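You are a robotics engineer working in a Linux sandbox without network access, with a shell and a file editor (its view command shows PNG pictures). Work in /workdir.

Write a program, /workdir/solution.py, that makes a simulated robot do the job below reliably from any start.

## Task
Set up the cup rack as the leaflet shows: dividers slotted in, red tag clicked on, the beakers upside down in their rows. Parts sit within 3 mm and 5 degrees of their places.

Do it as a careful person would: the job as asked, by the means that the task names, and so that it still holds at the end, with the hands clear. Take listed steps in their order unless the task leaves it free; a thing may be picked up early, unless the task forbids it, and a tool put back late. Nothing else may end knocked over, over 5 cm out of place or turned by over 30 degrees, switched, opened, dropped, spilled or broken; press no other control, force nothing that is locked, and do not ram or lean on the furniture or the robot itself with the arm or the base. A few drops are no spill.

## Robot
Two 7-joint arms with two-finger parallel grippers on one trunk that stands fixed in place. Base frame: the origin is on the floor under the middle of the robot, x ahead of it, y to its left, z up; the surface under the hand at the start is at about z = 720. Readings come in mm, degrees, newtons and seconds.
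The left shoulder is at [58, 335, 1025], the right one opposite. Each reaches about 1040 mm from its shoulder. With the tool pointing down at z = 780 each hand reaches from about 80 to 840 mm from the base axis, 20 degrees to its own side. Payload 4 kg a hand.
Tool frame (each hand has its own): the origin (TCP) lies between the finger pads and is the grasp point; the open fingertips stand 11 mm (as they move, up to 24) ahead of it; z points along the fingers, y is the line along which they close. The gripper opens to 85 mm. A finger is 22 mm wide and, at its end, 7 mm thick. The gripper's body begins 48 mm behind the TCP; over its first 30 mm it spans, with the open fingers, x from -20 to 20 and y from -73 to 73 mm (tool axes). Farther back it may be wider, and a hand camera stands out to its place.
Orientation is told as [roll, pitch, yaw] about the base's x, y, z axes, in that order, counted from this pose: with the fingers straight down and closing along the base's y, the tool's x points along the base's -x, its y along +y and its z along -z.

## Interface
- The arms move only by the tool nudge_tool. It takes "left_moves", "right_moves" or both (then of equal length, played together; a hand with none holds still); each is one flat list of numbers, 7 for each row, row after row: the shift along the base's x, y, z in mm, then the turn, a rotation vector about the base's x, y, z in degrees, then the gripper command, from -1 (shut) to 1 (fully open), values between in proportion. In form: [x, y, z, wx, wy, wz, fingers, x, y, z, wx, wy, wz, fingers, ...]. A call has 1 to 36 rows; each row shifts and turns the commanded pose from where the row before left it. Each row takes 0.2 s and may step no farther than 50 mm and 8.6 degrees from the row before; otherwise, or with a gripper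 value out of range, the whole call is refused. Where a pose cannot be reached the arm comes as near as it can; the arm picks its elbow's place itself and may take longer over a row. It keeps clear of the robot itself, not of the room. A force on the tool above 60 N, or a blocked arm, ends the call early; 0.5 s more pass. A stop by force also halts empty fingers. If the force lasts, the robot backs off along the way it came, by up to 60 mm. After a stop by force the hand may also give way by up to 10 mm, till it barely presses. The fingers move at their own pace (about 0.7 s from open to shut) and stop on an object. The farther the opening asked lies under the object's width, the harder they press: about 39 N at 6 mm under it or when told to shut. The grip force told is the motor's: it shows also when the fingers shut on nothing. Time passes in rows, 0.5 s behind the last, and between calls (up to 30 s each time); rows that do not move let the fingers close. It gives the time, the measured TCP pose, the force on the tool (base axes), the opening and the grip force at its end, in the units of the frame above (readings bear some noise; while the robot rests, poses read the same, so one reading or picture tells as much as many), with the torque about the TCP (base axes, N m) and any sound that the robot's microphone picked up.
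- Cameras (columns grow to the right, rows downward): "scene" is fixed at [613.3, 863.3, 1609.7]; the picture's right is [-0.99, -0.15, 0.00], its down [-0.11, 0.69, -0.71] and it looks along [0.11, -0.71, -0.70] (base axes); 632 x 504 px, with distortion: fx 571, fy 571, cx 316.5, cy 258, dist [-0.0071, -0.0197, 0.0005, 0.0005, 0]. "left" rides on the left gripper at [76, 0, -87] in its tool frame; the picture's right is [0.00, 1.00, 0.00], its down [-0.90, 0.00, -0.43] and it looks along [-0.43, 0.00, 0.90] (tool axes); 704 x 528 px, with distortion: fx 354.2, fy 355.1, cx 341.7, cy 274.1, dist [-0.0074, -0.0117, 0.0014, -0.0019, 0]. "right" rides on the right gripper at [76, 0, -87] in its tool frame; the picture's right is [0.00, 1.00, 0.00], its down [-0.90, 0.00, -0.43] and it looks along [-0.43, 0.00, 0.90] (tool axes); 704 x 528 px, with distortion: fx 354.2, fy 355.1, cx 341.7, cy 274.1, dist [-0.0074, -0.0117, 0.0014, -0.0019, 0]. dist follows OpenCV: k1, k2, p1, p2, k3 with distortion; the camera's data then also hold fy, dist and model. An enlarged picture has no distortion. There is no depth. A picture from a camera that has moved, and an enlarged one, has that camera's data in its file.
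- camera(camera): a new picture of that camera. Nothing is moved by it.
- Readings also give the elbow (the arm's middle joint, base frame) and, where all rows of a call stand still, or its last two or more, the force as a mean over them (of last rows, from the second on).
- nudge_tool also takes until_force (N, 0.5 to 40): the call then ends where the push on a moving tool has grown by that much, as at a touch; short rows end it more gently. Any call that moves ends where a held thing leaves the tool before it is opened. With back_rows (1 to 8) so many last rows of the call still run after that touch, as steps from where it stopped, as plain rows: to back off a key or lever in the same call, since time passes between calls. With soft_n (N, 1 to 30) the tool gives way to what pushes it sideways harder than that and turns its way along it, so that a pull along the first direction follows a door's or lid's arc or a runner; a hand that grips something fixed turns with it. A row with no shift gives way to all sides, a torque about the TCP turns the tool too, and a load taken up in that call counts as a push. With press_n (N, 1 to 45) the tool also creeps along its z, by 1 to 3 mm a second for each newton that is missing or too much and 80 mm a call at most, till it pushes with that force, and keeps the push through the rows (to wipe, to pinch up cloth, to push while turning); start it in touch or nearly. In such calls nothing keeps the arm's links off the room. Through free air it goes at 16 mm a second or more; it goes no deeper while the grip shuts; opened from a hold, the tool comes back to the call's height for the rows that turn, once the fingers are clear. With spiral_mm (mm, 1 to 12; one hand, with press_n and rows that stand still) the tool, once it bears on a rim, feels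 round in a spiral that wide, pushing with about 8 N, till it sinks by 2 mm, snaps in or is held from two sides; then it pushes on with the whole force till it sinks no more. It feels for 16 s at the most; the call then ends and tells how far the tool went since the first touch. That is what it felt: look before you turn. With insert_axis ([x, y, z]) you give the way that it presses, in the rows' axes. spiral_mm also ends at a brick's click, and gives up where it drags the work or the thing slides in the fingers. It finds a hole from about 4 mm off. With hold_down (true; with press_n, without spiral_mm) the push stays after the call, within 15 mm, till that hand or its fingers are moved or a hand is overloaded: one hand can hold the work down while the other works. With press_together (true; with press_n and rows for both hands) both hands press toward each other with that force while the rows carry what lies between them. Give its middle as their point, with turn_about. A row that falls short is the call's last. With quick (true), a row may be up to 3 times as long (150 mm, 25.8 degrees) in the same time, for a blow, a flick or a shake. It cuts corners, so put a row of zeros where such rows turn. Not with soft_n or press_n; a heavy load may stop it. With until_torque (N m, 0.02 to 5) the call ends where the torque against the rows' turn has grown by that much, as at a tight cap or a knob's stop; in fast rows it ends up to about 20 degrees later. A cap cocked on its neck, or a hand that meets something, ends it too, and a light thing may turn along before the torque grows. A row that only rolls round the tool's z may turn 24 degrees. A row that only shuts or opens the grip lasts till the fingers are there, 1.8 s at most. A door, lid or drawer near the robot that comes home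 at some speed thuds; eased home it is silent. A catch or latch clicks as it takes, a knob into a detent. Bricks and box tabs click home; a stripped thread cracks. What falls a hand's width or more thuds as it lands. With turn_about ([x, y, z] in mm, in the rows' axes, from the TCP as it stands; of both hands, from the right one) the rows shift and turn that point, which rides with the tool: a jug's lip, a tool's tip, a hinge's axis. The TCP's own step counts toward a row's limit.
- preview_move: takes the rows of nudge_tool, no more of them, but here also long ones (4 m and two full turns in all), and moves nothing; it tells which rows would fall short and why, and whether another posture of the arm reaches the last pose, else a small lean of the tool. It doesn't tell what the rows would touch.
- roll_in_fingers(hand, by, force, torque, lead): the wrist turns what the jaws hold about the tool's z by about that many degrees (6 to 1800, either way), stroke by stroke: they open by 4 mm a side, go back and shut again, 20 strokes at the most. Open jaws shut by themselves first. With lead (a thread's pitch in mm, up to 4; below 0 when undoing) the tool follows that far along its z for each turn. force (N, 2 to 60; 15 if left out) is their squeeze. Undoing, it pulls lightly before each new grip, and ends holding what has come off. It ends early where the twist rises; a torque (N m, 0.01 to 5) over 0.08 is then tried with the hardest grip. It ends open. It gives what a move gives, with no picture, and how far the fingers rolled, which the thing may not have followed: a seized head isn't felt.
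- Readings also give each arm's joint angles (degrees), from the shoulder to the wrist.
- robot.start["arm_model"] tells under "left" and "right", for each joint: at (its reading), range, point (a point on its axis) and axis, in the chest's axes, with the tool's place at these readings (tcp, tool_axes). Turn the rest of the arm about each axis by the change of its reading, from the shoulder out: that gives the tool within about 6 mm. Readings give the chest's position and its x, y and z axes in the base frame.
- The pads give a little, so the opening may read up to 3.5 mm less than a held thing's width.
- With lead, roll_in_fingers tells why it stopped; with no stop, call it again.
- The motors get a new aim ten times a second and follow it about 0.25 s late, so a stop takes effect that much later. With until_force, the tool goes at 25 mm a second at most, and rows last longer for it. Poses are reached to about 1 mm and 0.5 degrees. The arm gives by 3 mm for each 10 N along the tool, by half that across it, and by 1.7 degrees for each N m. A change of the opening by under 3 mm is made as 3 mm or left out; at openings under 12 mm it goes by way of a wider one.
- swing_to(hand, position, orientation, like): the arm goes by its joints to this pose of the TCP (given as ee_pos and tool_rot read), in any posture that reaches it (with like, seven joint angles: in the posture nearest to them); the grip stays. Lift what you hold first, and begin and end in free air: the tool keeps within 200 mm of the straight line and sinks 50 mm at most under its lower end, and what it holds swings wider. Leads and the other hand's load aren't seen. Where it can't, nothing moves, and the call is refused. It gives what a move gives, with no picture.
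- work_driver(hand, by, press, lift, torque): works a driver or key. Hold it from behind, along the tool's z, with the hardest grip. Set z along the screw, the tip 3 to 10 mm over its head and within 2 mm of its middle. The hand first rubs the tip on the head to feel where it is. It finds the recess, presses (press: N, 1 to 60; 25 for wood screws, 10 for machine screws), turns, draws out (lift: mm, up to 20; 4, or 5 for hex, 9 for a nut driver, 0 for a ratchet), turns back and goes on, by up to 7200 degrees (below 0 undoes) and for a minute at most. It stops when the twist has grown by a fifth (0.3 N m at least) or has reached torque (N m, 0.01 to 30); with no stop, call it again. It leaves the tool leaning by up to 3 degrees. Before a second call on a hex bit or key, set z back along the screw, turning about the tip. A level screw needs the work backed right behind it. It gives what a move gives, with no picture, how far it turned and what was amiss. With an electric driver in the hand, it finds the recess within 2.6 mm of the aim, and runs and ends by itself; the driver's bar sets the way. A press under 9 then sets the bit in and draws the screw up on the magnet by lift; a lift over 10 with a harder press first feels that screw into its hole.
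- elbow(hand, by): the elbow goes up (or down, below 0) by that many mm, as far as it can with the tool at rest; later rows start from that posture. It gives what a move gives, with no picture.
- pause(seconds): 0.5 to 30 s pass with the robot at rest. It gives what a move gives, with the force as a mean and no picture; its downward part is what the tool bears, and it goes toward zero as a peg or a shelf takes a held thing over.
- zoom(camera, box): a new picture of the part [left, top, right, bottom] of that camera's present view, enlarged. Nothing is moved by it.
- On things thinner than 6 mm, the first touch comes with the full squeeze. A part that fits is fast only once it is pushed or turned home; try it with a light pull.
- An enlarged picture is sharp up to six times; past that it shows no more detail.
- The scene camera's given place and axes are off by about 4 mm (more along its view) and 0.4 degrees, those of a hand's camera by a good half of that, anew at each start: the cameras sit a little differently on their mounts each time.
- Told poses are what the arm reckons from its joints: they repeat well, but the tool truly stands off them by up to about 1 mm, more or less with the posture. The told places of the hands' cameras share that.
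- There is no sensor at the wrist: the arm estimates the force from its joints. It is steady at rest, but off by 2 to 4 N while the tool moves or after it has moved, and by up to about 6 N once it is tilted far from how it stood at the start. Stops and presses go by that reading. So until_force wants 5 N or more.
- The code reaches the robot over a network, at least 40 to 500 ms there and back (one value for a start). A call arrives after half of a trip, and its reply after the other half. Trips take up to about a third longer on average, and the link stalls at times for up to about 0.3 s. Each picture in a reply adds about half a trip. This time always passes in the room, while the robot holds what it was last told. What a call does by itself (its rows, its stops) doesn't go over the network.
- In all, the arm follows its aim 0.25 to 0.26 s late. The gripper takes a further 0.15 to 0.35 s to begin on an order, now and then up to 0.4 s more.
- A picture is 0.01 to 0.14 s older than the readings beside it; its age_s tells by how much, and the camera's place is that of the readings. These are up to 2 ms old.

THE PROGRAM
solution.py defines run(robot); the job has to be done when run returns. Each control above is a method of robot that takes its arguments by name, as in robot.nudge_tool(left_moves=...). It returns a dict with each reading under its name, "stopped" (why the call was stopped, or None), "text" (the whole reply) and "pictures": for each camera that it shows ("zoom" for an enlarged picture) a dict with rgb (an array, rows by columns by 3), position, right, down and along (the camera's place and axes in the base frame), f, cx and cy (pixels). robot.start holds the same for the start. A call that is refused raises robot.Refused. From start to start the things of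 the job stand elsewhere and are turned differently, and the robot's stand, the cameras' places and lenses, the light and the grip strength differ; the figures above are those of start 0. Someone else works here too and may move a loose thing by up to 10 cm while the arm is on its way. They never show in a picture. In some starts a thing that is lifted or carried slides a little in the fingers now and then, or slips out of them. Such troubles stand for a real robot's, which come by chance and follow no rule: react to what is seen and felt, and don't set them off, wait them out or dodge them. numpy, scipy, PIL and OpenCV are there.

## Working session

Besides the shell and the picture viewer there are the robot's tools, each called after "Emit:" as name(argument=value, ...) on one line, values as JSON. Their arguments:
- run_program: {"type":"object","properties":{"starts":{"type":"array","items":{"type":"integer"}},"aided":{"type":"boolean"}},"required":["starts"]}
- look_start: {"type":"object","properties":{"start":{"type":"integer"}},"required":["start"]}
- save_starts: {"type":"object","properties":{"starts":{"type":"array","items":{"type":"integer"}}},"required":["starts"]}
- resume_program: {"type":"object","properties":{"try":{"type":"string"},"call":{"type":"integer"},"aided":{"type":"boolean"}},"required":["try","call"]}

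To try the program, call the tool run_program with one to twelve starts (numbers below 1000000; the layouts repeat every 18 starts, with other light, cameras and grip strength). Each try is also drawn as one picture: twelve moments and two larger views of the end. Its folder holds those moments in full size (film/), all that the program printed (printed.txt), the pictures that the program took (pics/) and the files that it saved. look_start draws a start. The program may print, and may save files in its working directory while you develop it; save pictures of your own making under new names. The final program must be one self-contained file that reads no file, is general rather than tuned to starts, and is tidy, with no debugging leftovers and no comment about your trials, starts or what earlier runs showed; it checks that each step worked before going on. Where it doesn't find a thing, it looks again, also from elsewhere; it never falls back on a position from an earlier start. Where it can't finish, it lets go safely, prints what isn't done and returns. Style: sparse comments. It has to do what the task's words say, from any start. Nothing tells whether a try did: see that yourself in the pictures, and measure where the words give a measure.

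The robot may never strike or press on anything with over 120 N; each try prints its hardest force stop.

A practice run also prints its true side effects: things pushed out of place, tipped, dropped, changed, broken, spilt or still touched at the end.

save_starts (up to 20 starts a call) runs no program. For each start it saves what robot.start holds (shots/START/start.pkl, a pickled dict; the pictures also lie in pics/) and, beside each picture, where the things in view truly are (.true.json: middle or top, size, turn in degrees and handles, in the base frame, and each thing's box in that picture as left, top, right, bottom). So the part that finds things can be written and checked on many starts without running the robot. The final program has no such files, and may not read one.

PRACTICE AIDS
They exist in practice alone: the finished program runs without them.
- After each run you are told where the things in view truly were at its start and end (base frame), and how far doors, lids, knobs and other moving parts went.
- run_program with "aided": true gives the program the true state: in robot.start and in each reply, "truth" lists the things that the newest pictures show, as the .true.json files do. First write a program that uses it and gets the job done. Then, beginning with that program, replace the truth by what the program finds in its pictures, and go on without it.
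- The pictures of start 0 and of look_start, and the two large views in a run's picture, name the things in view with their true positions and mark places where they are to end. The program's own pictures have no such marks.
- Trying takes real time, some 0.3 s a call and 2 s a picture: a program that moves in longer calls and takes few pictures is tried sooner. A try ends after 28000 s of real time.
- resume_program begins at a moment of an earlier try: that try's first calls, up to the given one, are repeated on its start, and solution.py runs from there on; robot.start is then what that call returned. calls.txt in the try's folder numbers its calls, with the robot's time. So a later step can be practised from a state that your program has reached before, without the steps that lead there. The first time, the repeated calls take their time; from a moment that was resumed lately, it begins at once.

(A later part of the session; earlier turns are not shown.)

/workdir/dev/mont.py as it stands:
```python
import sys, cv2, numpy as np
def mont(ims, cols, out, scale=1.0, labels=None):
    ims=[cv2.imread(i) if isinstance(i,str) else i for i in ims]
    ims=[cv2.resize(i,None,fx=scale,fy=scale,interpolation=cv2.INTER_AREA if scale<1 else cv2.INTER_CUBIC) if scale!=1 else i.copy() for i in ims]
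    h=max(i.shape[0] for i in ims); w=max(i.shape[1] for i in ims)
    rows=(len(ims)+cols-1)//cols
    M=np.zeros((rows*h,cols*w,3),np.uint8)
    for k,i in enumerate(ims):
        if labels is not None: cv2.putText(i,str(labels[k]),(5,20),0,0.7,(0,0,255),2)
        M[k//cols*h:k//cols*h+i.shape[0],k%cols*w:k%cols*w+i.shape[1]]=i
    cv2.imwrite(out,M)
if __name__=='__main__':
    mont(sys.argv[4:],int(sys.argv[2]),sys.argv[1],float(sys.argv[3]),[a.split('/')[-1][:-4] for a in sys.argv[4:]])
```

```bash
cd /workdir && python3 dev/rep.py 022_; grep -B6 -A1 "did not close" runs/022_start27/log.txt runs/022_start33/log.txt runs/022_start20/log.txt -h | cut -c1-250
```

```text
== 022_start20   #398 641.1 m
 [7.2 8.  inf inf inf inf inf inf inf inf 6.5 6.5]]
  #118 211.7 move left 9 rows to [621.9  92.2 845. ] off [-0.3  1.1 -0. ] 0.65 w 43.2 F [ 0.6 -0.1 -0.6] q [ 32.  52.  20.  65. -18.  66. -50.]   
take tag left cost 10.8 [613.23, 85.37, 730.84] ypr [38.24, 0.0, 90.0] -> [612.03, 84.06, 731.09] ypr [37.77, 0.0, 90.0] share 0.75 hold [11.0, 24.0, 0.0] ypr [0.0, 0.0, 90.0] 30.0
  #120 213.0 move left 2 rows to [620.7  90.8 785.1] off [-0.8  0.7 -0.4] 0.51 w 43.2 F [0.5 0.9 0.5] q [ 32.  56.  19.  68. -19.  59. -49.]   
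  #121 214.8 move left 6 rows to [620.7  90.8 755.1] off [-0.6  0.5  0.2] 0.53 w 43.2 F [-0.9  1.4  0.4] q [ 32.  58.  18.  69. -19.  56. -48.] {'until_force': 8}  
  #122 216.3 move left 1 rows to [620.7  90.8 755.1] off [-0.7  0.5  0.2] 0.70 w 20.4 F [-1.2  1.3  0.6] q [ 31.  58.  18.  69. -19.  56. -48.]   
TROUBLE red tag: the fingers did not close on it
  #123 217.5 move left 1 rows to [620.7  90.8 755.1] off [-0.7  0.5  0.2] 0.70 w 30.4 F [-1.1  1.3  0.5] q [ 31.  58.  18.  69. -19.  56. -48.]   
--
 [20.  13.1  inf  inf  inf  inf  inf  inf  inf  inf 13.3 14.3]]
  #118 255.1 move right 12 rows to [ 422.7 -365.8  845. ] off [ 0.2 -1.3 -1.3] 0.21 w 43.2 F [ 0.3 -0.4  1.1] q [-26.  28. -28. 118.  21.  39.  71.]   
take tag right cost 16.9 [422.69, -365.8, 726.0] ypr [-4.15, 0.0, 90.0] -> [423.67, -365.89, 726.1] ypr [-4.53, 0.0, 90.0] share 1.00 hold [0.0, 24.0, -0.0] ypr [-90.0, 90.0, 0.0] 30.0
  #120 257.3 move right 2 rows to [ 423.7 -365.9  780.1] off [ 0.5 -1.1 -0.9] 0.52 w 43.2 F [-1.5  0.8 -1.7] q [-21.  36. -20. 121.  28.  27.  64.]   
  #121 260.2 move right 6 rows to [ 423.7 -365.9  750.1] off [ 0.4 -0.9 -0.3] 0.57 w 43.2 F [-1.3  0.9  0.2] q [-18.  40. -17. 122.  30.  22.  62.] {'until_force': 8}  
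  #122 261.9 move right 1 rows to [ 423.7 -365.9  750.1] off [ 0.5 -0.9 -0.3] 0.57 w 20.0 F [-1.3  1.3  0. ] q [-18.  40. -17. 122.  30.  22.  62.]   
TROUBLE red tag: the fingers did not close on it
  #123 263.5 move right 1 rows to [ 423.7 -365.9  750.1] off [ 0.5 -0.9 -0.3] 0.57 w 29.9 F [-1.4  1.   0.1] q [-18.  40. -17. 122.  30.  22.  62.]   
--
 [5.4 5.6 inf inf inf inf inf inf inf inf 5.2 5. ]]
  #124 221.8 move left 7 rows to [607.5 198.7 855.2] off [0.1 0.5 0.2] 0.31 w 42.8 F [-0.2 -0.7 -1.1] q [ 24.  47.  10.  73.   3.  64. -17.]   
take tag left cost 10.3 [603.77, 211.03, 736.13] ypr [89.13, -10.93, 99.61] -> [605.26, 211.05, 736.26] ypr [88.54, -10.93, 99.61] share 0.95 hold [0.0, 25.06, -0.26] ypr [90.0, -80.39, 0.0] 30.0
  #126 222.9 move left 2 rows to [608.9 200.6 790. ] off [0.8 0.5 0.1] 0.31 w 42.8 F [-2.7 -3.2  0. ] q [ 24.  52.  10.  76.   3.  56. -18.]   
  #127 224.8 move left 7 rows to [609.1 206.5 759.4] off [0.2 0.1 0.1] 0.31 w 42.8 F [ 0.8  0.  -0.1] q [ 23.  54.  10.  77.   3.  52. -18.] {'until_force': 8}  
  #128 226.0 move left 1 rows to [609.1 206.5 759.4] off [0.2 0.  0.2] 0.31 w 20.0 F [ 0.8  0.1 -0.2] q [ 23.  54.  10.  77.   3.  52. -18.]   
TROUBLE red tag: the fingers did not close on it
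  #129 227.1 move left 1 rows to [609.1 206.5 759.4] off [0.2 0.  0.2] 0.31 w 30.0 F [ 0.8  0.1 -0.2] q [ 23.  54.  10.  77.   3.  52. -18.]   Traceback (most recent call last):
  File "/workdir/dev/rep.py", line 18, in <module>
    if max(map(abs,v))>3.5 or max(map(abs,r))>3 or float(l[-4:])<0.75: print('   ',l)
                                                   ~~~~~^^^^^^^^
ValueError: could not convert string to float: 'ws 2'
```

```bash
cd /workdir && sed -n '/TROUBLE middle short/,$p' runs/022_start21/log.txt | sed 's/ q \[.*\]//' | cut -c1-200 | grep -v "move" | head -120
```

```text
TROUBLE middle short divider: the left hand did not arrive (stopped in row 9 (left hand): the held thing left the tool; the commanded pose is now the measured one)
rack [726.93, -15.71, 718.53] ypr [-89.94, -0.16, 0.32]
  divider shares [np.float64(1.0), np.float64(0.56)]
noted [('short', 762, 290, 747)]
  study short [736.77, 168.2, 811.02] ypr [-179.1, -7.63, 1.75] vote 0.15 eye [ 777.3  174.7 1013.4]
  study short [743.47, 166.41, 741.14] ypr [0.49, -0.77, 0.59] vote 0.50 eye [ 634.3   -5.3 1013.8]
     [743.19, 166.06, 740.83] ypr [0.32, -0.32, -0.05] [(np.float64(0.99), np.float64(2.7)), (np.float64(0.99), np.float64(0.0))]
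found short [743.19, 166.06, 741.0] ypr [0.32, -0.0, -0.0]  mouth -9.021649972107774
take short left cost 2.2 [762.3, 290.15, 747.07] ypr [0.69, -0.0, -0.0] -> [761.13, 290.5, 747.11] ypr [0.67, -0.0, 0.0] share 1.00 hold [-6.34, 0.0, 30.67] ypr [0.0, -15.0, 180.0] 3
  gripped at 163.3
  side view (array([ 673.8, -193.7,  993.7]), np.float64(5.2)) now True 5.2
  rack [725.72, -15.21, 718.75] ypr [-90.02, -0.04, 0.33] share 0.83
  rack [727.6, -16.35, 721.04] ypr [-90.15, 0.17, -0.05] share 0.80
  held [-0.62, 1.09, 0.1] ypr [0.12, -0.17, 0.18] share 0.98 views 2
  height 1.4808871477663388
  rack [726.08, -15.43, 719.5] ypr [-90.02, -0.07, 0.37] share 0.83
  rack [727.93, -15.95, 720.53] ypr [-90.17, 0.24, 0.23] share 0.77
seated middle short divider [0.03, -0.53, 0.49] ypr [0.04, 0.23, 0.54] share 0.87
CHECKPOINT 107
take short left cost 1.9 [743.19, 166.06, 741.0] ypr [0.32, -0.0, -0.0] -> [742.75, 166.7, 740.97] ypr [0.43, -0.0, -0.0] share 1.00 hold [-6.34, 0.0, 30.67] ypr [0.0, -15.0, 180.0] 3
  gripped at 188.8
TROUBLE left short divider: the left hand did not arrive (stopped in row 3 (left hand): the held thing left the tool; the commanded pose is now the measured one)
rack [727.13, -15.42, 718.36] ypr [-89.98, -0.21, 0.28]
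  divider shares [np.float64(0.58)]
noted []
  study short [738.67, 151.87, 735.88] ypr [1.26, -2.67, 107.77] vote 1.06 eye [ 778.9  232.4 1013.1]
  study short [740.92, 148.32, 726.82] ypr [-179.39, 0.5, 76.62] vote 1.09 eye [ 466.1  151.8 1010.5]
     [743.01, 147.71, 723.75] ypr [-179.38, -1.18, -90.28] [(np.float64(0.97), np.float64(12.5)), (np.float64(0.97), np.float64(0.1))]
  study short [741.7, 148.43, 726.33] ypr [-179.95, -0.01, 78.06] vote 1.22 eye [ 663.4  148.7 1012.7]
     [743.15, 148.22, 723.61] ypr [-179.46, -1.2, -90.69] [(np.float64(0.97), np.float64(20.2)), (np.float64(0.97), np.float64(0.3))]
found short [743.15, 148.22, 721.5] ypr [-179.47, -0.0, -90.0] stray mouth 90.529340402843
TROUBLE left short divider: no arm can get at it
rack [726.95, -15.68, 718.3] ypr [-89.98, -0.18, 0.29]
  divider shares [np.float64(0.75)]
noted []
  study short [743.43, 148.44, 736.27] ypr [0.18, -4.2, 114.77] vote 1.64 eye [ 820.2  148.5 1012.1]
  study short [742.89, 147.48, 726.28] ypr [-179.44, 0.25, 76.26] vote 1.44 eye [ 472.7  148.2 1010.4]
     [745.05, 147.29, 721.34] ypr [-179.61, -0.68, -90.26] [(np.float64(0.97), np.float64(12.8)), (np.float64(0.97), np.float64(0.1))]
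  study short [743.1, 147.92, 726.4] ypr [0.23, 0.32, -76.34] vote 1.40 eye [ 659.1  290.3 1012.8]
     [743.16, 147.69, 723.62] ypr [0.83, 1.22, 90.76] [(np.float64(0.93), np.float64(19.7)), (np.float64(0.93), np.float64(0.4))]
found short [743.16, 147.69, 721.5] ypr [0.83, 0.0, 90.0] stray mouth 90.82639966137896
TROUBLE left short divider: no arm can get at it
rack [726.92, -15.59, 718.58] ypr [-89.97, -0.19, 0.27]
  divider shares [np.float64(0.62)]
noted []
  study short [743.1, 148.66, 736.21] ypr [0.51, -5.65, 111.16] vote 1.63 eye [ 818.8  148.7 1014.4]
  study short [743.19, 147.77, 726.49] ypr [0.17, 0.57, -76.35] vote 1.43 eye [ 472.6  148.3 1010.4]
     [744.99, 147.11, 721.53] ypr [0.32, 0.7, 90.29] [(np.float64(0.97), np.float64(12.8)), (np.float64(0.97), np.float64(0.1))]
  study short [742.64, 148.11, 726.65] ypr [0.28, 0.59, -76.91] vote 1.40 eye [ 658.9  289.3 1012.6]
     [743.45, 147.78, 723.32] ypr [1.0, 1.09, 90.88] [(np.float64(0.97), np.float64(19.7)), (np.float64(0.97), np.float64(0.3))]
found short [743.45, 147.78, 721.5] ypr [0.99, 0.0, 90.0] stray mouth 90.99025166887894
TROUBLE left short divider: no arm can get at it
rack [726.9, -15.7, 718.58] ypr [-89.97, -0.21, 0.27]
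  divider shares [np.float64(0.74)]
noted []
  study short [740.27, 147.78, 750.23] ypr [0.17, -11.75, 118.33] vote 1.65 eye [ 817.8  149.1 1014. ]
  study short [742.0, 147.91, 725.95] ypr [0.33, 0.14, -76.73] vote 1.44 eye [ 483.2  147.2 1010.3]
     [744.74, 146.74, 721.47] ypr [0.21, 0.64, 90.32] [(np.float64(0.97), np.float64(12.9)), (np.float64(0.97), np.float64(0.2))]
  study short [742.05, 148.13, 726.17] ypr [-179.71, 0.15, 76.86] vote 1.39 eye [ 657.7  290.6 1012.4]
     [743.07, 147.71, 720.69] ypr [-178.98, 0.48, -91.02] [(np.float64(0.99), np.float64(19.9)), (np.float64(0.99), np.float64(0.4))]
found short [743.07, 147.71, 721.5] ypr [-178.98, 0.0, -90.0] stray mouth 91.02191217968672
TROUBLE left short divider: no arm can get at it
rack [727.02, -15.43, 718.35] ypr [-89.97, -0.17, 0.28]
  divider shares [np.float64(0.73)]
noted []
  study short [741.44, 147.95, 744.52] ypr [179.74, 10.57, 64.1] vote 1.63 eye [ 818.   149.1 1013.9]
  study short [742.59, 147.9, 726.98] ypr [-179.36, 0.2, 78.16] vote 1.43 eye [ 478.7  147.8 1010.1]
     [744.84, 146.87, 721.59] ypr [-179.72, -0.66, -90.29] [(np.float64(0.97), np.float64(12.8)), (np.float64(0.97), np.float64(0.1))]
  study short [743.09, 148.35, 726.85] ypr [0.49, 0.17, -76.47] vote 1.39 eye [ 658.6  290.8 1012.4]
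     [743.28, 147.69, 723.43] ypr [1.05, 1.09, 91.05] [(np.float64(0.97), np.float64(19.7)), (np.float64(0.97), np.float64(0.3))]
found short [743.28, 147.69, 721.5] ypr [1.04, 0.0, 90.0] stray mouth 91.0448944517434
TROUBLE left short divider: no arm can get at it
rack [727.08, -15.7, 718.53] ypr [-89.95, -0.23, 0.3]
  divider shares [np.float64(0.74)]
noted []
  study short [744.04, 148.13, 732.57] ypr [-179.92, 3.46, 69.73] vote 1.61 eye [ 819.2  149.9 1014. ]
  study short [743.39, 148.42, 727.14] ypr [0.42, -0.41, -77.92] vote 1.41 eye [ 469.5  147.5 1010.1]
     [745.05, 147.35, 721.7] ypr [0.56, 0.69, 90.36] [(np.float64(0.97), np.float64(12.8)), (np.float64(0.97), np.float64(0.1))]
  study short [741.88, 148.02, 725.7] ypr [0.38, 0.19, -75.57] vote 1.39 eye [ 660.5  291.1 1012.7]
     [743.29, 147.81, 723.62] ypr [1.04, 1.15, 91.36] [(np.float64(0.97), np.float64(19.7)), (np.float64(0.95), np.float64(0.3))]
found short [743.29, 147.81, 721.5] ypr [1.02, 0.0, 90.0] stray mouth 91.02180011228758
TROUBLE left short divider: no arm can get at it
rack [727.03, -15.96, 718.7] ypr [-89.97, -0.22, 0.31]
  divider shares [np.float64(0.75)]
noted []
  study short [743.69, 148.31, 729.81] ypr [-179.78, 2.59, 70.4] vote 1.61 eye [ 819.   151.2 1013.9]
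  study short [742.39, 148.01, 725.91] ypr [0.08, 0.44, -79.18] vote 1.41 eye [ 466.2  147.7 1009.9]
     [745.01, 146.99, 721.56] ypr [0.28, 0.74, 90.27] [(np.float64(0.97), np.float64(12.7)), (np.float64(0.97), np.float64(0.1))]
  study short [741.29, 148.01, 726.15] ypr [0.26, 0.24, -78.56] vote 1.38 eye [ 658.4  291.2 1012.2]
     [743.13, 149.13, 720.73] ypr [0.32, -0.51, 90.01] [(np.float64(0.99), np.float64(16.2)), (np.float64(0.99), np.float64(0.4))]
found short [743.13, 149.13, 721.5] ypr [0.32, -0.0, 90.0] stray mouth 90.31612900139392
drag [702.73, 148.9, 747.5] ypr [-90.0, 0.0, 180.0] [-100.    -0.6    0. ]
TROUBLE left short divider: it had to be drawn into the open first
```

```bash
cd /workdir && sed -i 's/or float(l\[-4:\])<0.75/or float(l.split("share")[1][:5])<0.75/' dev/rep.py; python3 dev/rep.py 022_ | cut -c1-400; for k in 27 33 20; do echo "== $k"; sed -n '/seated left short/,/seated red/p' runs/022_start$k/log.txt | grep -v "^  #\|^ \[\|^efforts" | cut -c1-220; done
```

```text
== 022_start20   #398 641.1 m
    TROUBLE red tag: the fingers did not close on it
    TRUE 67.8 0.7 0.9 67.8 1.4 1.8 1.1 1.4 1.0 0.5 0.1 1.1
    bl1.0/z0.2(0.76) fl0.4/z0.3(0.76) rs0.2/z-0.6 ms0.4/z-0.3 ls0.1/z0.9 rt0.2/z1.1 b2.2 b0.6 b0.7 b0.3 b0.8 g1.4 g1.8 g1.3 g0.6 w1.6 w0.8 w0.7 w1.2
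== 022_start21   #192 474.4 m
    slip after 3.7 s
      #77 136.0 move left 14 rows to [719.8 -15.7 837.7] off [ 19.  125.9  -0.2] 0.29 w 0.0 F [ 0.6 -0.3  0.8]   stopped in row 9 (left hand): the held thing left the tool; the commanded pose is now the m
    slip after 1.6 s
      #113 190.4 move left 3 rows to [736.4 166.7 786.6] off [-1.   0.4  0.9] 0.17 w 0.0 F [-1.5 -0.4  0.1]  {'until_force': 25} stopped in row 3 (left hand): the held thing left the tool; the commanded p
    TROUBLE left short divider: no arm can get at it
    TROUBLE left short divider: no arm can get at it
    TROUBLE left short divider: no arm can get at it
    TROUBLE left short divider: no arm can get at it
    TROUBLE left short divider: no arm can get at it
    TROUBLE left short divider: no arm can get at it
    TROUBLE left short divider: it had to be drawn into the open first
    bl0.9/z-0.5(0.69) fl1.1/z0.1(0.72) rs0.5/z0.4 ms0.5/z0.5
    ['  File "solution.py", line 2038, in complete', '    raise Trouble(f"the {seat.name} could not be put in")', '<run_path>.Trouble: the left short divider could not be put in']
== 022_start27   #381 639.4 m
    TROUBLE red tag: the fingers did not close on it
    TRUE 1.0 0.8 68.9 70.1 0.9 1.5 1.5 1.1 0.9 1.5 1.2 1.4
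    bl0.5/z0.4(0.74) fl0.2/z0.3(0.76) rs0.8/z-0.6 ms0.3/z0.4(0.77) ls0.7/z1.0(0.79) SPIRAL rt1.2/z2.0 b1.1 b0.6 b1.4 b0.6 g0.8 g0.6 g0.7 g0.1 w0.5 w1.3 w0.9 w1.0
== 022_start31   #374 686.1 m
      held [0.03, -3.62, 0.59] ypr [-0.0, 0.0, 0.0] share 0.98 views 1
      held [-0.37, -4.18, -0.48] ypr [0.0, 0.0, 0.0] share 0.97 views 1
    TRUE 64.1 5.1 1.0 69.8 2.9 1.0 1.8 1.5 0.4 0.9 1.7 0.7
    bl0.5/z0.4(0.75) fl0.6/z-0.4(0.66) rs0.4/z-0.7 ms0.6/z-0.1 ls0.5/z0.3 rt0.5/z1.4 b1.9 b1.4 b0.5 b0.7 b0.3 g1.7 g0.2 g1.7 g1.3 w0.7 w0.4 w1.7 w0.9
== 022_start32   #399 601.2 m
    TRUE 68.9 0.2 1.9 67.1 0.9 0.4 1.7 0.3 0.6 1.0 0.5 0.6
    bl0.8/z0.1(0.75) fl0.6/z-0.1(0.65) rs0.2/z-0.1(0.74) ms0.5/z0.3(0.73) ls0.2/z1.0(0.77) SPIRAL rt0.2/z1.4 b0.3 b1.9 b1.9 b0.3 b2.0 b1.6 b0.9 g1.4 g0.2 g1.7 g0.7 w1.2 w1.6 w0.6 w1.0
== 022_start33   #383 776.7 m
    TROUBLE red tag: the fingers did not close on it
    TRUE 68.6 1.8 0.7 68.4 0.4 0.3 1.3 1.6 0.9 1.5 1.0 0.9
    bl0.4/z0.3(0.76) fl0.3/z0.5(0.73) rs0.8/z0.8 ms1.1/z1.0 ls0.4/z0.1 rt0.4/z1.6 b1.5 b0.8 b0.4 b1.3 g0.8 g0.5 g2.0 g0.7 g0.8 w0.9 w1.7 w1.3 w1.4
== 27
seated left short divider [0.06, -0.73, 0.98] ypr [-0.13, -0.09, 0.43] share 0.79
CHECKPOINT 113
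  study tag [613.46, 85.09, 732.39] ypr [-51.67, -1.04, -88.71] vote 1.17 eye [679.9  39.4 981.4]
  study tag [613.37, 85.22, 732.56] ypr [-142.28, -0.13, -83.99] vote 1.16 eye [489.9  18.2 977.4]
     [613.23, 85.37, 732.15] ypr [-141.78, -0.72, -86.75] [(np.float64(1.0), np.float64(3.0)), (np.float64(1.0), np.float64(-1.5)), (np.float64(1.0), np.float64(-2.3)), (np.float64(1.0), np.float64(-2.7))]
found tag [613.23, 85.37, 730.84] ypr [38.24, 0.0, 90.0]  mouth 128.2433564789031
effort inf
take tag left cost 10.8 [613.23, 85.37, 730.84] ypr [38.24, 0.0, 90.0] -> [612.03, 84.06, 731.09] ypr [37.77, 0.0, 90.0] share 0.75 hold [11.0, 24.0, 0.0] ypr [0.0, 0.0, 90.0] 30.0
TROUBLE red tag: the fingers did not close on it
rack [691.49, -117.04, 719.61] ypr [-89.85, -0.19, 0.14]
  study tag [665.6, 146.08, 731.71] ypr [128.92, 2.17, -85.29] vote 1.19 eye [633.1  88.7 982.8]
  study tag [665.46, 145.75, 732.43] ypr [-50.86, 0.14, 88.63] vote 1.18 eye [806.7 150.2 977.8]
     [665.57, 145.95, 731.76] ypr [39.23, -0.71, 90.85] [(np.float64(1.0), np.float64(3.9)), (np.float64(1.0), np.float64(-3.0)), (np.float64(1.0), np.float64(-3.0)), (np.float64(1.0), np.float64(-3.3))]
found tag [665.57, 145.95, 730.84] ypr [39.23, -0.0, 90.0]  mouth 129.23447688245
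effort inf
take tag left cost 11.4 [665.57, 145.95, 730.84] ypr [39.23, -0.0, 90.0] -> [665.14, 145.15, 731.11] ypr [38.58, -0.0, 90.0] share 0.85 hold [-11.0, 24.0, 0.0] ypr [-0.0, 0.0, 90.0] 30.0
  gripped at 255.6
  study tag [664.99, 147.31, 736.68] ypr [-0.45, -1.66, 63.28] vote 1.23 eye [664.4 217.4 983.6]
  study tag [665.96, 145.45, 730.25] ypr [-92.83, -0.81, 91.98] vote 1.15 eye [779.8 -60.7 972.7]
     [665.55, 145.44, 729.05] ypr [-90.89, 4.21, 92.91] [(np.float64(1.0), np.float64(4.7)), (np.float64(1.0), np.float64(-1.9)), (np.float64(1.0), np.float64(-2.7)), (np.float64(1.0), np.float64(-3.4))]
found tag [665.55, 145.44, 730.84] ypr [-90.99, 0.01, 90.0]  mouth -0.9948723354822743
effort 4.559645924790692
take tag left cost 4.6 [665.55, 145.44, 730.84] ypr [-90.99, 0.01, 90.0] -> [664.49, 146.34, 730.98] ypr [-91.26, 0.01, 90.0] share 0.79 hold [-0.0, 20.7, 14.88] ypr [90.0, 48.0, 180.0] 30
  gripped at 288.7
  side view (array([ 616.6, -350.4,  939.3]), np.float64(11.2)) now False 5.9
  rack [688.91, -115.84, 719.45] ypr [-89.87, -0.21, -0.14] share 0.77
  rack [690.98, -115.26, 719.74] ypr [-89.89, -0.31, -0.11] share 0.84
  held [-1.3, 2.32, -2.23] ypr [0.36, -0.33, 0.51] share 0.98 views 2
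  height 0.9987396117631988
  rack [688.32, -116.18, 719.6] ypr [-90.04, -0.13, -0.15] share 0.71
  rack [690.52, -115.83, 719.33] ypr [-90.08, -0.07, -0.22] share 0.89
seated red tag [-0.02, -1.18, 1.98] ypr [-177.45, -0.24, 4.56] share 0.97
== 33
seated left short divider [0.03, 0.35, 0.06] ypr [-0.05, -0.17, -0.55] share 0.87
CHECKPOINT 113
  study tag [423.28, -366.32, 726.27] ypr [86.72, 2.34, -90.07] vote 1.10 eye [ 569.2 -369.4  982.7]
  study tag [423.01, -364.33, 725.46] ypr [-6.68, -0.39, 91.2] vote 1.07 eye [ 349.  -236.6  977. ]
     [422.69, -365.8, 724.23] ypr [-4.14, 1.63, 91.18] [(np.float64(1.0), np.float64(2.2)), (np.float64(1.0), np.float64(-3.2)), (np.float64(1.0), np.float64(-3.4)), (np.float64(1.0), np.float64(-3.5))]
found tag [422.69, -365.8, 726.0] ypr [-4.15, 0.0, 90.0]  mouth 85.84823930527226
effort inf
take tag right cost 16.9 [422.69, -365.8, 726.0] ypr [-4.15, 0.0, 90.0] -> [423.67, -365.89, 726.1] ypr [-4.53, 0.0, 90.0] share 1.00 hold [0.0, 24.0, -0.0] ypr [-90.0, 90.0, 0.0] 30.0
TROUBLE red tag: the fingers did not close on it
rack [573.02, -454.6, 718.77] ypr [-134.87, 0.06, -0.05]
  study tag [384.01, -423.86, 735.03] ypr [100.73, 26.93, 109.6] vote 1.07 eye [ 507.8 -495.9  982.6]
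  study tag [378.52, -420.39, 725.5] ypr [-5.6, -0.81, 90.69] vote 1.07 eye [ 381.9 -280.2  977.4]
     [378.02, -421.0, 723.73] ypr [-6.18, 1.85, 93.24] [(np.float64(0.99), np.float64(3.7)), (np.float64(1.0), np.float64(-3.3)), (np.float64(1.0), np.float64(-3.4)), (np.float64(1.0), np.float64(-3.5))]
found tag [378.02, -421.0, 726.0] ypr [-6.23, 0.0, 90.0]  mouth 83.76654590905947
effort inf
take tag right cost 19.2 [378.02, -421.0, 726.0] ypr [-6.23, 0.0, 90.0] -> [379.78, -421.24, 725.93] ypr [-5.02, 0.0, 90.0] share 1.00 hold [-0.0, 24.0, 0.0] ypr [-180.0, 0.0, -90.0] 30.0
  gripped at 308.9
  study tag [528.58, -286.43, 729.72] ypr [75.68, -4.75, -90.14] vote 1.27 eye [ 454.4 -154.   982.8]
  study tag [530.07, -289.67, 725.34] ypr [-14.51, 0.03, 89.94] vote 1.18 eye [ 672.1 -289.6  976.8]
     [530.1, -289.91, 724.01] ypr [165.33, 0.36, 89.16] [(np.float64(1.0), np.float64(2.3)), (np.float64(1.0), np.float64(-3.1)), (np.float64(1.0), np.float64(-3.3)), (np.float64(1.0), np.float64(-3.4))]
found tag [530.1, -289.91, 726.0] ypr [165.33, 0.0, 90.0]  mouth -104.66637818496446
effort 11.899398566473183
take tag left cost 11.9 [530.1, -289.91, 726.0] ypr [165.33, 0.0, 90.0] -> [530.74, -288.58, 726.29] ypr [164.66, 0.0, 90.0] share 1.00 hold [-0.0, 20.7, 14.88] ypr [90.0, 48.0, 180.0] 30
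  gripped at 358.5
  side view (array([ 320.2, -539.3,  941.2]), np.float64(14.7)) now False 6.4
  rack [571.66, -452.71, 719.28] ypr [-134.92, 0.16, -0.15] share 0.70
  rack [573.57, -454.54, 717.23] ypr [-134.96, 0.04, -0.06] share 0.89
  held [-0.17, 1.17, -0.74] ypr [0.18, -0.25, 0.01] share 0.98 views 2
  height 0.940494628382794
  rack [571.55, -452.27, 719.33] ypr [-135.0, 0.21, -0.2] share 0.70
  rack [573.37, -454.64, 716.99] ypr [-134.97, 0.17, -0.3] share 0.87
seated red tag [0.25, -0.25, 1.62] ypr [179.73, -0.17, 0.14] share 1.00
== 20
seated left short divider [-0.08, 0.07, 0.86] ypr [0.02, 0.06, 0.4] share 0.84
CHECKPOINT 117
  study tag [607.12, 206.41, 742.62] ypr [-72.46, -49.02, -111.42] vote 0.95 eye [670.6 163.4 985.1]
  study tag [603.69, 210.01, 733.08] ypr [-179.38, -19.63, 84.67] vote 0.89 eye [469.4 207.8 974.4]
     [604.05, 210.14, 731.94] ypr [-88.69, 1.91, 61.84] [(np.float64(1.0), np.float64(-0.2)), (np.float64(1.0), np.float64(-3.0)), (np.float64(1.0), np.float64(-3.2)), (np.float64(1.0), np.float64(-3.3))]
  study tag [604.07, 210.98, 731.12] ypr [0.18, -0.87, -86.61] vote 0.96 eye [637.4 264.6 978.6]
     [603.77, 211.03, 729.59] ypr [-90.87, 10.93, -99.61] [(np.float64(1.0), np.float64(5.1)), (np.float64(1.0), np.float64(-4.7)), (np.float64(1.0), np.float64(-5.0)), (np.float64(1.0), np.float64(-5.0))]
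found tag [603.77, 211.03, 736.13] ypr [89.13, -10.93, 99.61] stray mouth -179.0319000424734
effort inf
take tag left cost 10.3 [603.77, 211.03, 736.13] ypr [89.13, -10.93, 99.61] -> [605.26, 211.05, 736.26] ypr [88.54, -10.93, 99.61] share 0.95 hold [0.0, 25.06, -0.26] ypr [90.0, -80.39, 0.0] 30.0
TROUBLE red tag: the fingers did not close on it
rack [719.44, -10.39, 716.39] ypr [-89.64, 0.14, 0.01]
  study tag [606.52, 215.44, 734.57] ypr [93.36, 11.7, 97.16] vote 0.82 eye [728.5 137.5 983.8]
  study tag [603.93, 215.69, 731.21] ypr [-92.8, 4.86, 89.65] vote 0.87 eye [465.5 217.5 974.1]
     [604.4, 215.51, 731.16] ypr [-91.62, 1.11, 66.29] [(np.float64(0.97), np.float64(0.5)), (np.float64(0.97), np.float64(-1.1)), (np.float64(0.98), np.float64(-3.0)), (np.float64(0.98), np.float64(-3.0))]
  study tag [604.61, 216.11, 731.01] ypr [88.81, -1.31, 91.22] vote 0.95 eye [638.  270.4 978.8]
     [604.43, 216.38, 729.46] ypr [87.23, -8.34, 99.39] [(np.float64(1.0), np.float64(5.2)), (np.float64(1.0), np.float64(-4.4)), (np.float64(1.0), np.float64(-4.7)), (np.float64(1.0), np.float64(-4.8))]
found tag [604.43, 216.38, 735.52] ypr [87.23, -8.34, 99.39] stray mouth 178.60590938395427
effort inf
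take tag left cost 11.1 [604.43, 216.38, 735.52] ypr [87.23, -8.34, 99.39] -> [606.21, 216.52, 735.63] ypr [85.48, -8.34, 99.39] share 0.98 hold [0.0, 21.1, 0.49] ypr [90.0, -80.61, 0.0] 30.0
  gripped at 267.4
  study tag [577.41, 10.34, 734.13] ypr [-100.68, 42.37, 74.06] vote 1.14 eye [637.3   5.6 985.6]
  study tag [572.78, 10.23, 725.37] ypr [-175.2, 0.46, -90.15] vote 1.06 eye [435.9  12.7 974.8]
     [573.17, 9.98, 722.47] ypr [91.38, -5.24, -85.66] [(np.float64(1.0), np.float64(2.4)), (np.float64(1.0), np.float64(-2.0)), (np.float64(1.0), np.float64(-2.5)), (np.float64(1.0), np.float64(-3.0))]
found tag [573.17, 9.98, 726.0] ypr [-88.42, 0.01, 89.99]  mouth 1.5751369523385077
effort 6.39772269511683
take tag left cost 6.4 [573.17, 9.98, 726.0] ypr [-88.42, 0.01, 89.99] -> [575.52, 11.39, 726.23] ypr [-88.51, 0.01, 89.99] share 0.99 hold [-0.0, 20.7, 14.88] ypr [90.0, 48.0, 180.0] 30
  gripped at 308.4
  side view (array([ 671.6, -236.1,  941.9]), np.float64(8.7)) now False 7.5
  rack [719.28, -11.76, 717.37] ypr [-89.8, -0.07, 0.0] share 0.81
  rack [717.48, -9.89, 714.04] ypr [-90.12, -0.03, 0.35] share 0.90
  held [0.68, -1.09, 1.3] ypr [0.05, 0.11, -0.43] share 0.95 views 2
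  height 1.203361663347664
  rack [719.05, -13.16, 717.35] ypr [-89.56, -0.07, -0.0] share 0.79
  rack [718.14, -12.36, 717.31] ypr [-89.85, 0.09, 0.24] share 0.95
seated red tag [0.21, 0.06, 1.15] ypr [-179.13, -0.07, 0.08] share 1.00
```

```bash
cd /workdir && ls runs/022_start21/ | grep -v fit_ ; ls runs/022_start21/fit_* | tail -32 | tr '\n' ' '; python3 dev/mont.py /tmp/m.png 2 1.0 runs/022_start21/fit_{119,123,125,127}.jpg 2>&1 | tail -1; grep "audit\|^seated.*beaker" runs/022_start31/log.txt | cut -c1-150; tail -12 runs/022_start21/log.txt | cut -c1-330
```

```text
calls.txt
film
film.png
log.txt
pics
printed.txt
solution.py
state_008.pkl
state_028.pkl
state_049.pkl
state_070.pkl
state_107.pkl
runs/022_start21/fit_124.jpg runs/022_start21/fit_126.jpg runs/022_start21/fit_128.jpg runs/022_start21/fit_130.jpg runs/022_start21/fit_132.jpg runs/022_start21/fit_134.jpg runs/022_start21/fit_136.jpg runs/022_start21/fit_138.jpg runs/022_start21/fit_140.jpg runs/022_start21/fit_142.jpg runs/022_start21/fit_144.jpg runs/022_start21/fit_146.jpg runs/022_start21/fit_148.jpg runs/022_start21/fit_150.jpg runs/022_start21/fit_152.jpg runs/022_start21/fit_154.jpg runs/022_start21/fit_156.jpg runs/022_start21/fit_158.jpg runs/022_start21/fit_160.jpg runs/022_start21/fit_162.jpg runs/022_start21/fit_164.jpg runs/022_start21/fit_166.jpg runs/022_start21/fit_168.jpg runs/022_start21/fit_170.jpg runs/022_start21/fit_172.jpg runs/022_start21/fit_174.jpg runs/022_start21/fit_176.jpg runs/022_start21/fit_178.jpg runs/022_start21/fit_180.jpg runs/022_start21/fit_182.jpg runs/022_start21/fit_184.jpg runs/022_start21/fit_186.jpg AttributeError: 'NoneType' object has no attribute 'copy'
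seated brown beaker 1 [-0.63, -1.79, 0.45] ypr [135.0, -0.0, 0.0] share 0.98
seated brown beaker 1 [1.39, -0.06, 0.96] ypr [135.0, 0.0, 0.0] share 1.00
seated brown beaker 2 [0.09, -0.46, -0.6] ypr [120.0, -0.0, -0.0] share 0.95
seated brown beaker 3 [-0.58, -0.31, 0.74] ypr [120.0, 0.0, 0.0] share 0.97
seated brown beaker 4 [0.12, -0.29, 0.22] ypr [120.0, 0.0, -0.0] share 0.98
seated green beaker 1 [-0.58, -1.58, 0.61] ypr [120.0, 0.0, -0.0] share 0.98
seated green beaker 2 [-0.13, -0.14, 0.64] ypr [135.0, 0.0, -0.0] share 0.99
seated green beaker 3 [-1.51, -0.85, 0.67] ypr [120.0, 0.0, 0.0] share 0.97
seated green beaker 4 [0.09, -1.3, 0.81] ypr [120.0, 0.0, 0.0] share 0.97
seated white beaker 1 [0.72, -0.0, 0.76] ypr [120.0, 0.0, 0.0] share 0.99
seated white beaker 2 [-0.11, -0.35, 0.45] ypr [120.0, 0.0, 0.0] share 1.00
seated white beaker 3 [-0.42, -1.65, 0.26] ypr [120.0, 0.0, 0.0] share 0.97
seated white beaker 4 [-0.76, -0.41, 0.3] ypr [135.0, 0.0, 0.0] share 1.00
audit brown beaker 1 true [64.1 -1.5  0. ] mine [1.2 0.5]
audit brown beaker 2 true [-4.9 -1.5  0. ] mine [-4.2 -1. ]
audit brown beaker 3 true [-0.8 -0.5  0. ] mine [ 0.1 -0.1]
audit brown beaker 4 true [-69.8  -0.5   0. ] mine [0.7 0.4]
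audit green beaker 1 true [-0.8 -2.7  0. ] mine [-0.3 -2.6]
audit green beaker 2 true [-0.7 -0.6  0. ] mine [ 0.2 -0.3]
audit green beaker 3 true [-1.7 -0.5  0. ] mine [-0.7 -0.9]
audit green beaker 4 true [ 0.3 -1.4  0. ] mine [ 1.2 -1.2]
audit white beaker 1 true [0.4 0.2 0. ] mine [ 0.6 -0.7]
audit white beaker 2 true [-0.6 -0.7  0. ] mine [ 0.2 -1. ]
audit white beaker 3 true [-0.6 -1.6  0. ] mine [-0.  -1.7]
audit white beaker 4 true [-0.6 -0.4  0. ] mine [ 0.3 -0.3]
  #185 440.4 move left 9 rows to [638.4 296.3 897.1] off [ 0.1  0.7 -0.6] 0.25 w 85.1 F [-1.6 -1.4 -0.8] q [ -9.  31. -11. 105.  -8.  16.  24.]   
  study short [741.29, 148.01, 726.15] ypr [0.26, 0.24, -78.56] vote 1.38 eye [ 658.4  291.2 1012.2]
     [743.13, 149.13, 720.73] ypr [0.32, -0.51, 90.01] [(np.float64(0.99), np.float64(16.2)), (np.float64(0.99), np.float64(0.4))]
found short [743.13, 149.13, 721.5] ypr [0.32, -0.0, 90.0] stray mouth 90.31612900139392
  #187 463.4 move left 11 rows to [702.7 148.9 845. ] off [-0.2  1.8  1.8] 0.22 w 0.0 F [-0.5  0.   0.3] q [ 10.  61. -17.  45.  16.  76.  68.]   
drag [702.73, 148.9, 747.5] ypr [-90.0, 0.0, 180.0] [-100.    -0.6    0. ]
  #188 465.2 move left 2 rows to [702.7 148.9 762.5] off [-0.7  2.  -0.1] 0.20 w 0.0 F [ 0.2 -0.6 -1.1] q [ 10.  66. -16.  49.  16.  66.  67.]   
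  #189 466.9 move left 4 rows to [702.7 148.9 742.5] off [-0.6  2.1  3.9] 0.10 w 0.0 F [ 0.5 -1.1  1.3] q [ 10.  67. -16.  50.  16.  65.  67.] {'until_force': 5} stopped in row 4 (left hand): the force on the tool changed by as much as was asked; the commanded pose now lies on the row's line, as far along as the tool got 
  #190 471.5 move left 20 rows to [602.1 150.4 746.4] off [ 2.7  0.3 -0.1] 0.51 w 0.0 F [ 0.7 -2.4  6.9] q [ 10.  56. -16.  78.  18.  48.  59.] {'press_n': 7, 'insert_axis': [0.0, 0.0, -1.0]}  
  #191 473.3 move left 2 rows to [604.8 150.7 786.3] off [-2.9 -1.  -5.1] 0.76 w 0.0 F [-2.3  1.1 -0.7] q [ 10.  53. -17.  77.  17.  53.  60.]   
  #192 474.4 move left 2 rows to [604.8 150.7 786.3] off [0.1 0.  0.8] 0.10 w 0.0 F [-1.7  2.  -0.6] q [  9.  52. -17.  78.  17.  52.  60.]   
TROUBLE left short divider: it had to be drawn into the open first
```

```bash
cd /workdir && python3 dev/mont.py /tmp/m.png 2 1.0 runs/022_start21/fit_{182,184,186}.jpg $(ls runs/022_start21/film/*.png | tail -1); ls runs/022_start21/film/; sed -n '/seated brown beaker 1 \[1.39/,/seated green beaker 3/p' runs/022_start31/log.txt | sed 's/ q \[.*\]//' | cut -c1-170 | awk '/seated brown beaker 2/,/seated brown beaker 3/'
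```

```text
00_0s.png
01_12s.png
02_32s.png
03_54s.png
04_82s.png
05_108s.png
06_134s.png
07_171s.png
08_213s.png
09_294s.png
10_351s.png
11_474s.png
seated brown beaker 2 [0.09, -0.46, -0.6] ypr [120.0, -0.0, -0.0] share 0.95
CHECKPOINT 204
  #205 403.3 move right 9 rows to [ 688.1 -322.8  846.9] off [-0.8 -1.1  1.2] 0.41 w 57.3 F [ 1.3 -1.8 -0.4]   
take brown right cost 2.4 [692.62, -322.76, 763.64] ypr [-0.0, 0.0, 0.0] -> [692.85, -323.04, 762.44] ypr [0.0, -0.0, 0.0] share 0.97 hold [-4.54, 0.0, 37.36] ypr [0.0, -
  #207 405.0 move right 1 rows to [ 688.3 -323.   829.8] off [-0.4 -1.1  0.6] 0.22 w 57.3 F [ 1.2 -2.5 -0.9]   
  #208 407.0 move right 6 rows to [ 688.3 -323.   799.8] off [-0.3 -1.3  0.4] 0.28 w 57.3 F [ 1.4 -1.2  1.9] {'until_force': 8}  
  #209 409.2 move right 1 rows to [ 688.3 -323.   799.8] off [-0.2 -0.8  0.9] 0.18 w 46.1 F [ 0.4 -0.7  3.1]   
  gripped at 409.2
  #210 410.7 move right 3 rows to [ 688.3 -323.   814.8] off [-0.5 -1.3  0.2] 0.28 w 46.1 F [ 1.  -2.1 -4.2] {'until_force': 25}  
  #211 414.8 move right 16 rows to [751.8 -33.6 890.3] off [-0.9 -0.7  0.1] 0.11 w 46.1 F [ 1.2 -3.  -1.9]   
  rack [686.34, -3.26, 718.25] ypr [-88.46, -0.09, -0.1] share 0.91
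  held [-0.35, -2.13, -0.21] ypr [0.0, 0.0, 0.0] share 0.97 views 1
  #213 419.2 move right 3 rows to [751.9 -36.9 853.7] off [-0.3 -1.   0.3] 0.18 w 46.1 F [ 1.3 -1.6 -0.6]   
  #214 422.1 move right 10 rows to [751.9 -36.9 807.7] off [-0.5 -1.2  0.2] 0.18 w 46.1 F [ 1.5 -1.6 -0.5] {'until_force': 8}  
  #215 423.1 move right 1 rows to [752.3 -36.  807.7] off [-0.3 -1.2 -0.2] 0.18 w 46.1 F [ 1.3 -2.2 -0.6]   
  #216 424.4 move right 2 rows to [752.3 -36.  798.7] off [-0.1 -1.1  4.2] 0.17 w 46.1 F [-0.8 -2.   4.4] {'until_force': 7}  
  #217 425.4 move right 1 rows to [752.3 -36.  801.4] off [-0.1 -1.1  1.5] 0.17 w 46.1 F [ 0.4 -1.9  2.8]   
  #218 426.9 move right 1 rows to [752.3 -36.  801.4] off [-0.1 -0.8  0.1] 0.17 w 56.8 F [ 1.1 -1.5  0.1]   
  #219 428.3 move right 3 rows to [752.3 -36.  831.4] off [-0.5 -1.   1. ] 0.17 w 56.8 F [ 1.7 -1.4 -2.5]   
  #220 429.3 move right 1 rows to [752.3 -36.  847. ] off [-0.3 -1.7 -0.4] 0.23 w 56.8 F [ 1.1 -1.9 -0.9]   
  rack [686.77, -3.61, 717.44] ypr [-88.49, -0.08, 0.16] share 0.78
seated brown beaker 3 [-0.58, -0.31, 0.74] ypr [120.0, 0.0, 0.0] share 0.97
```

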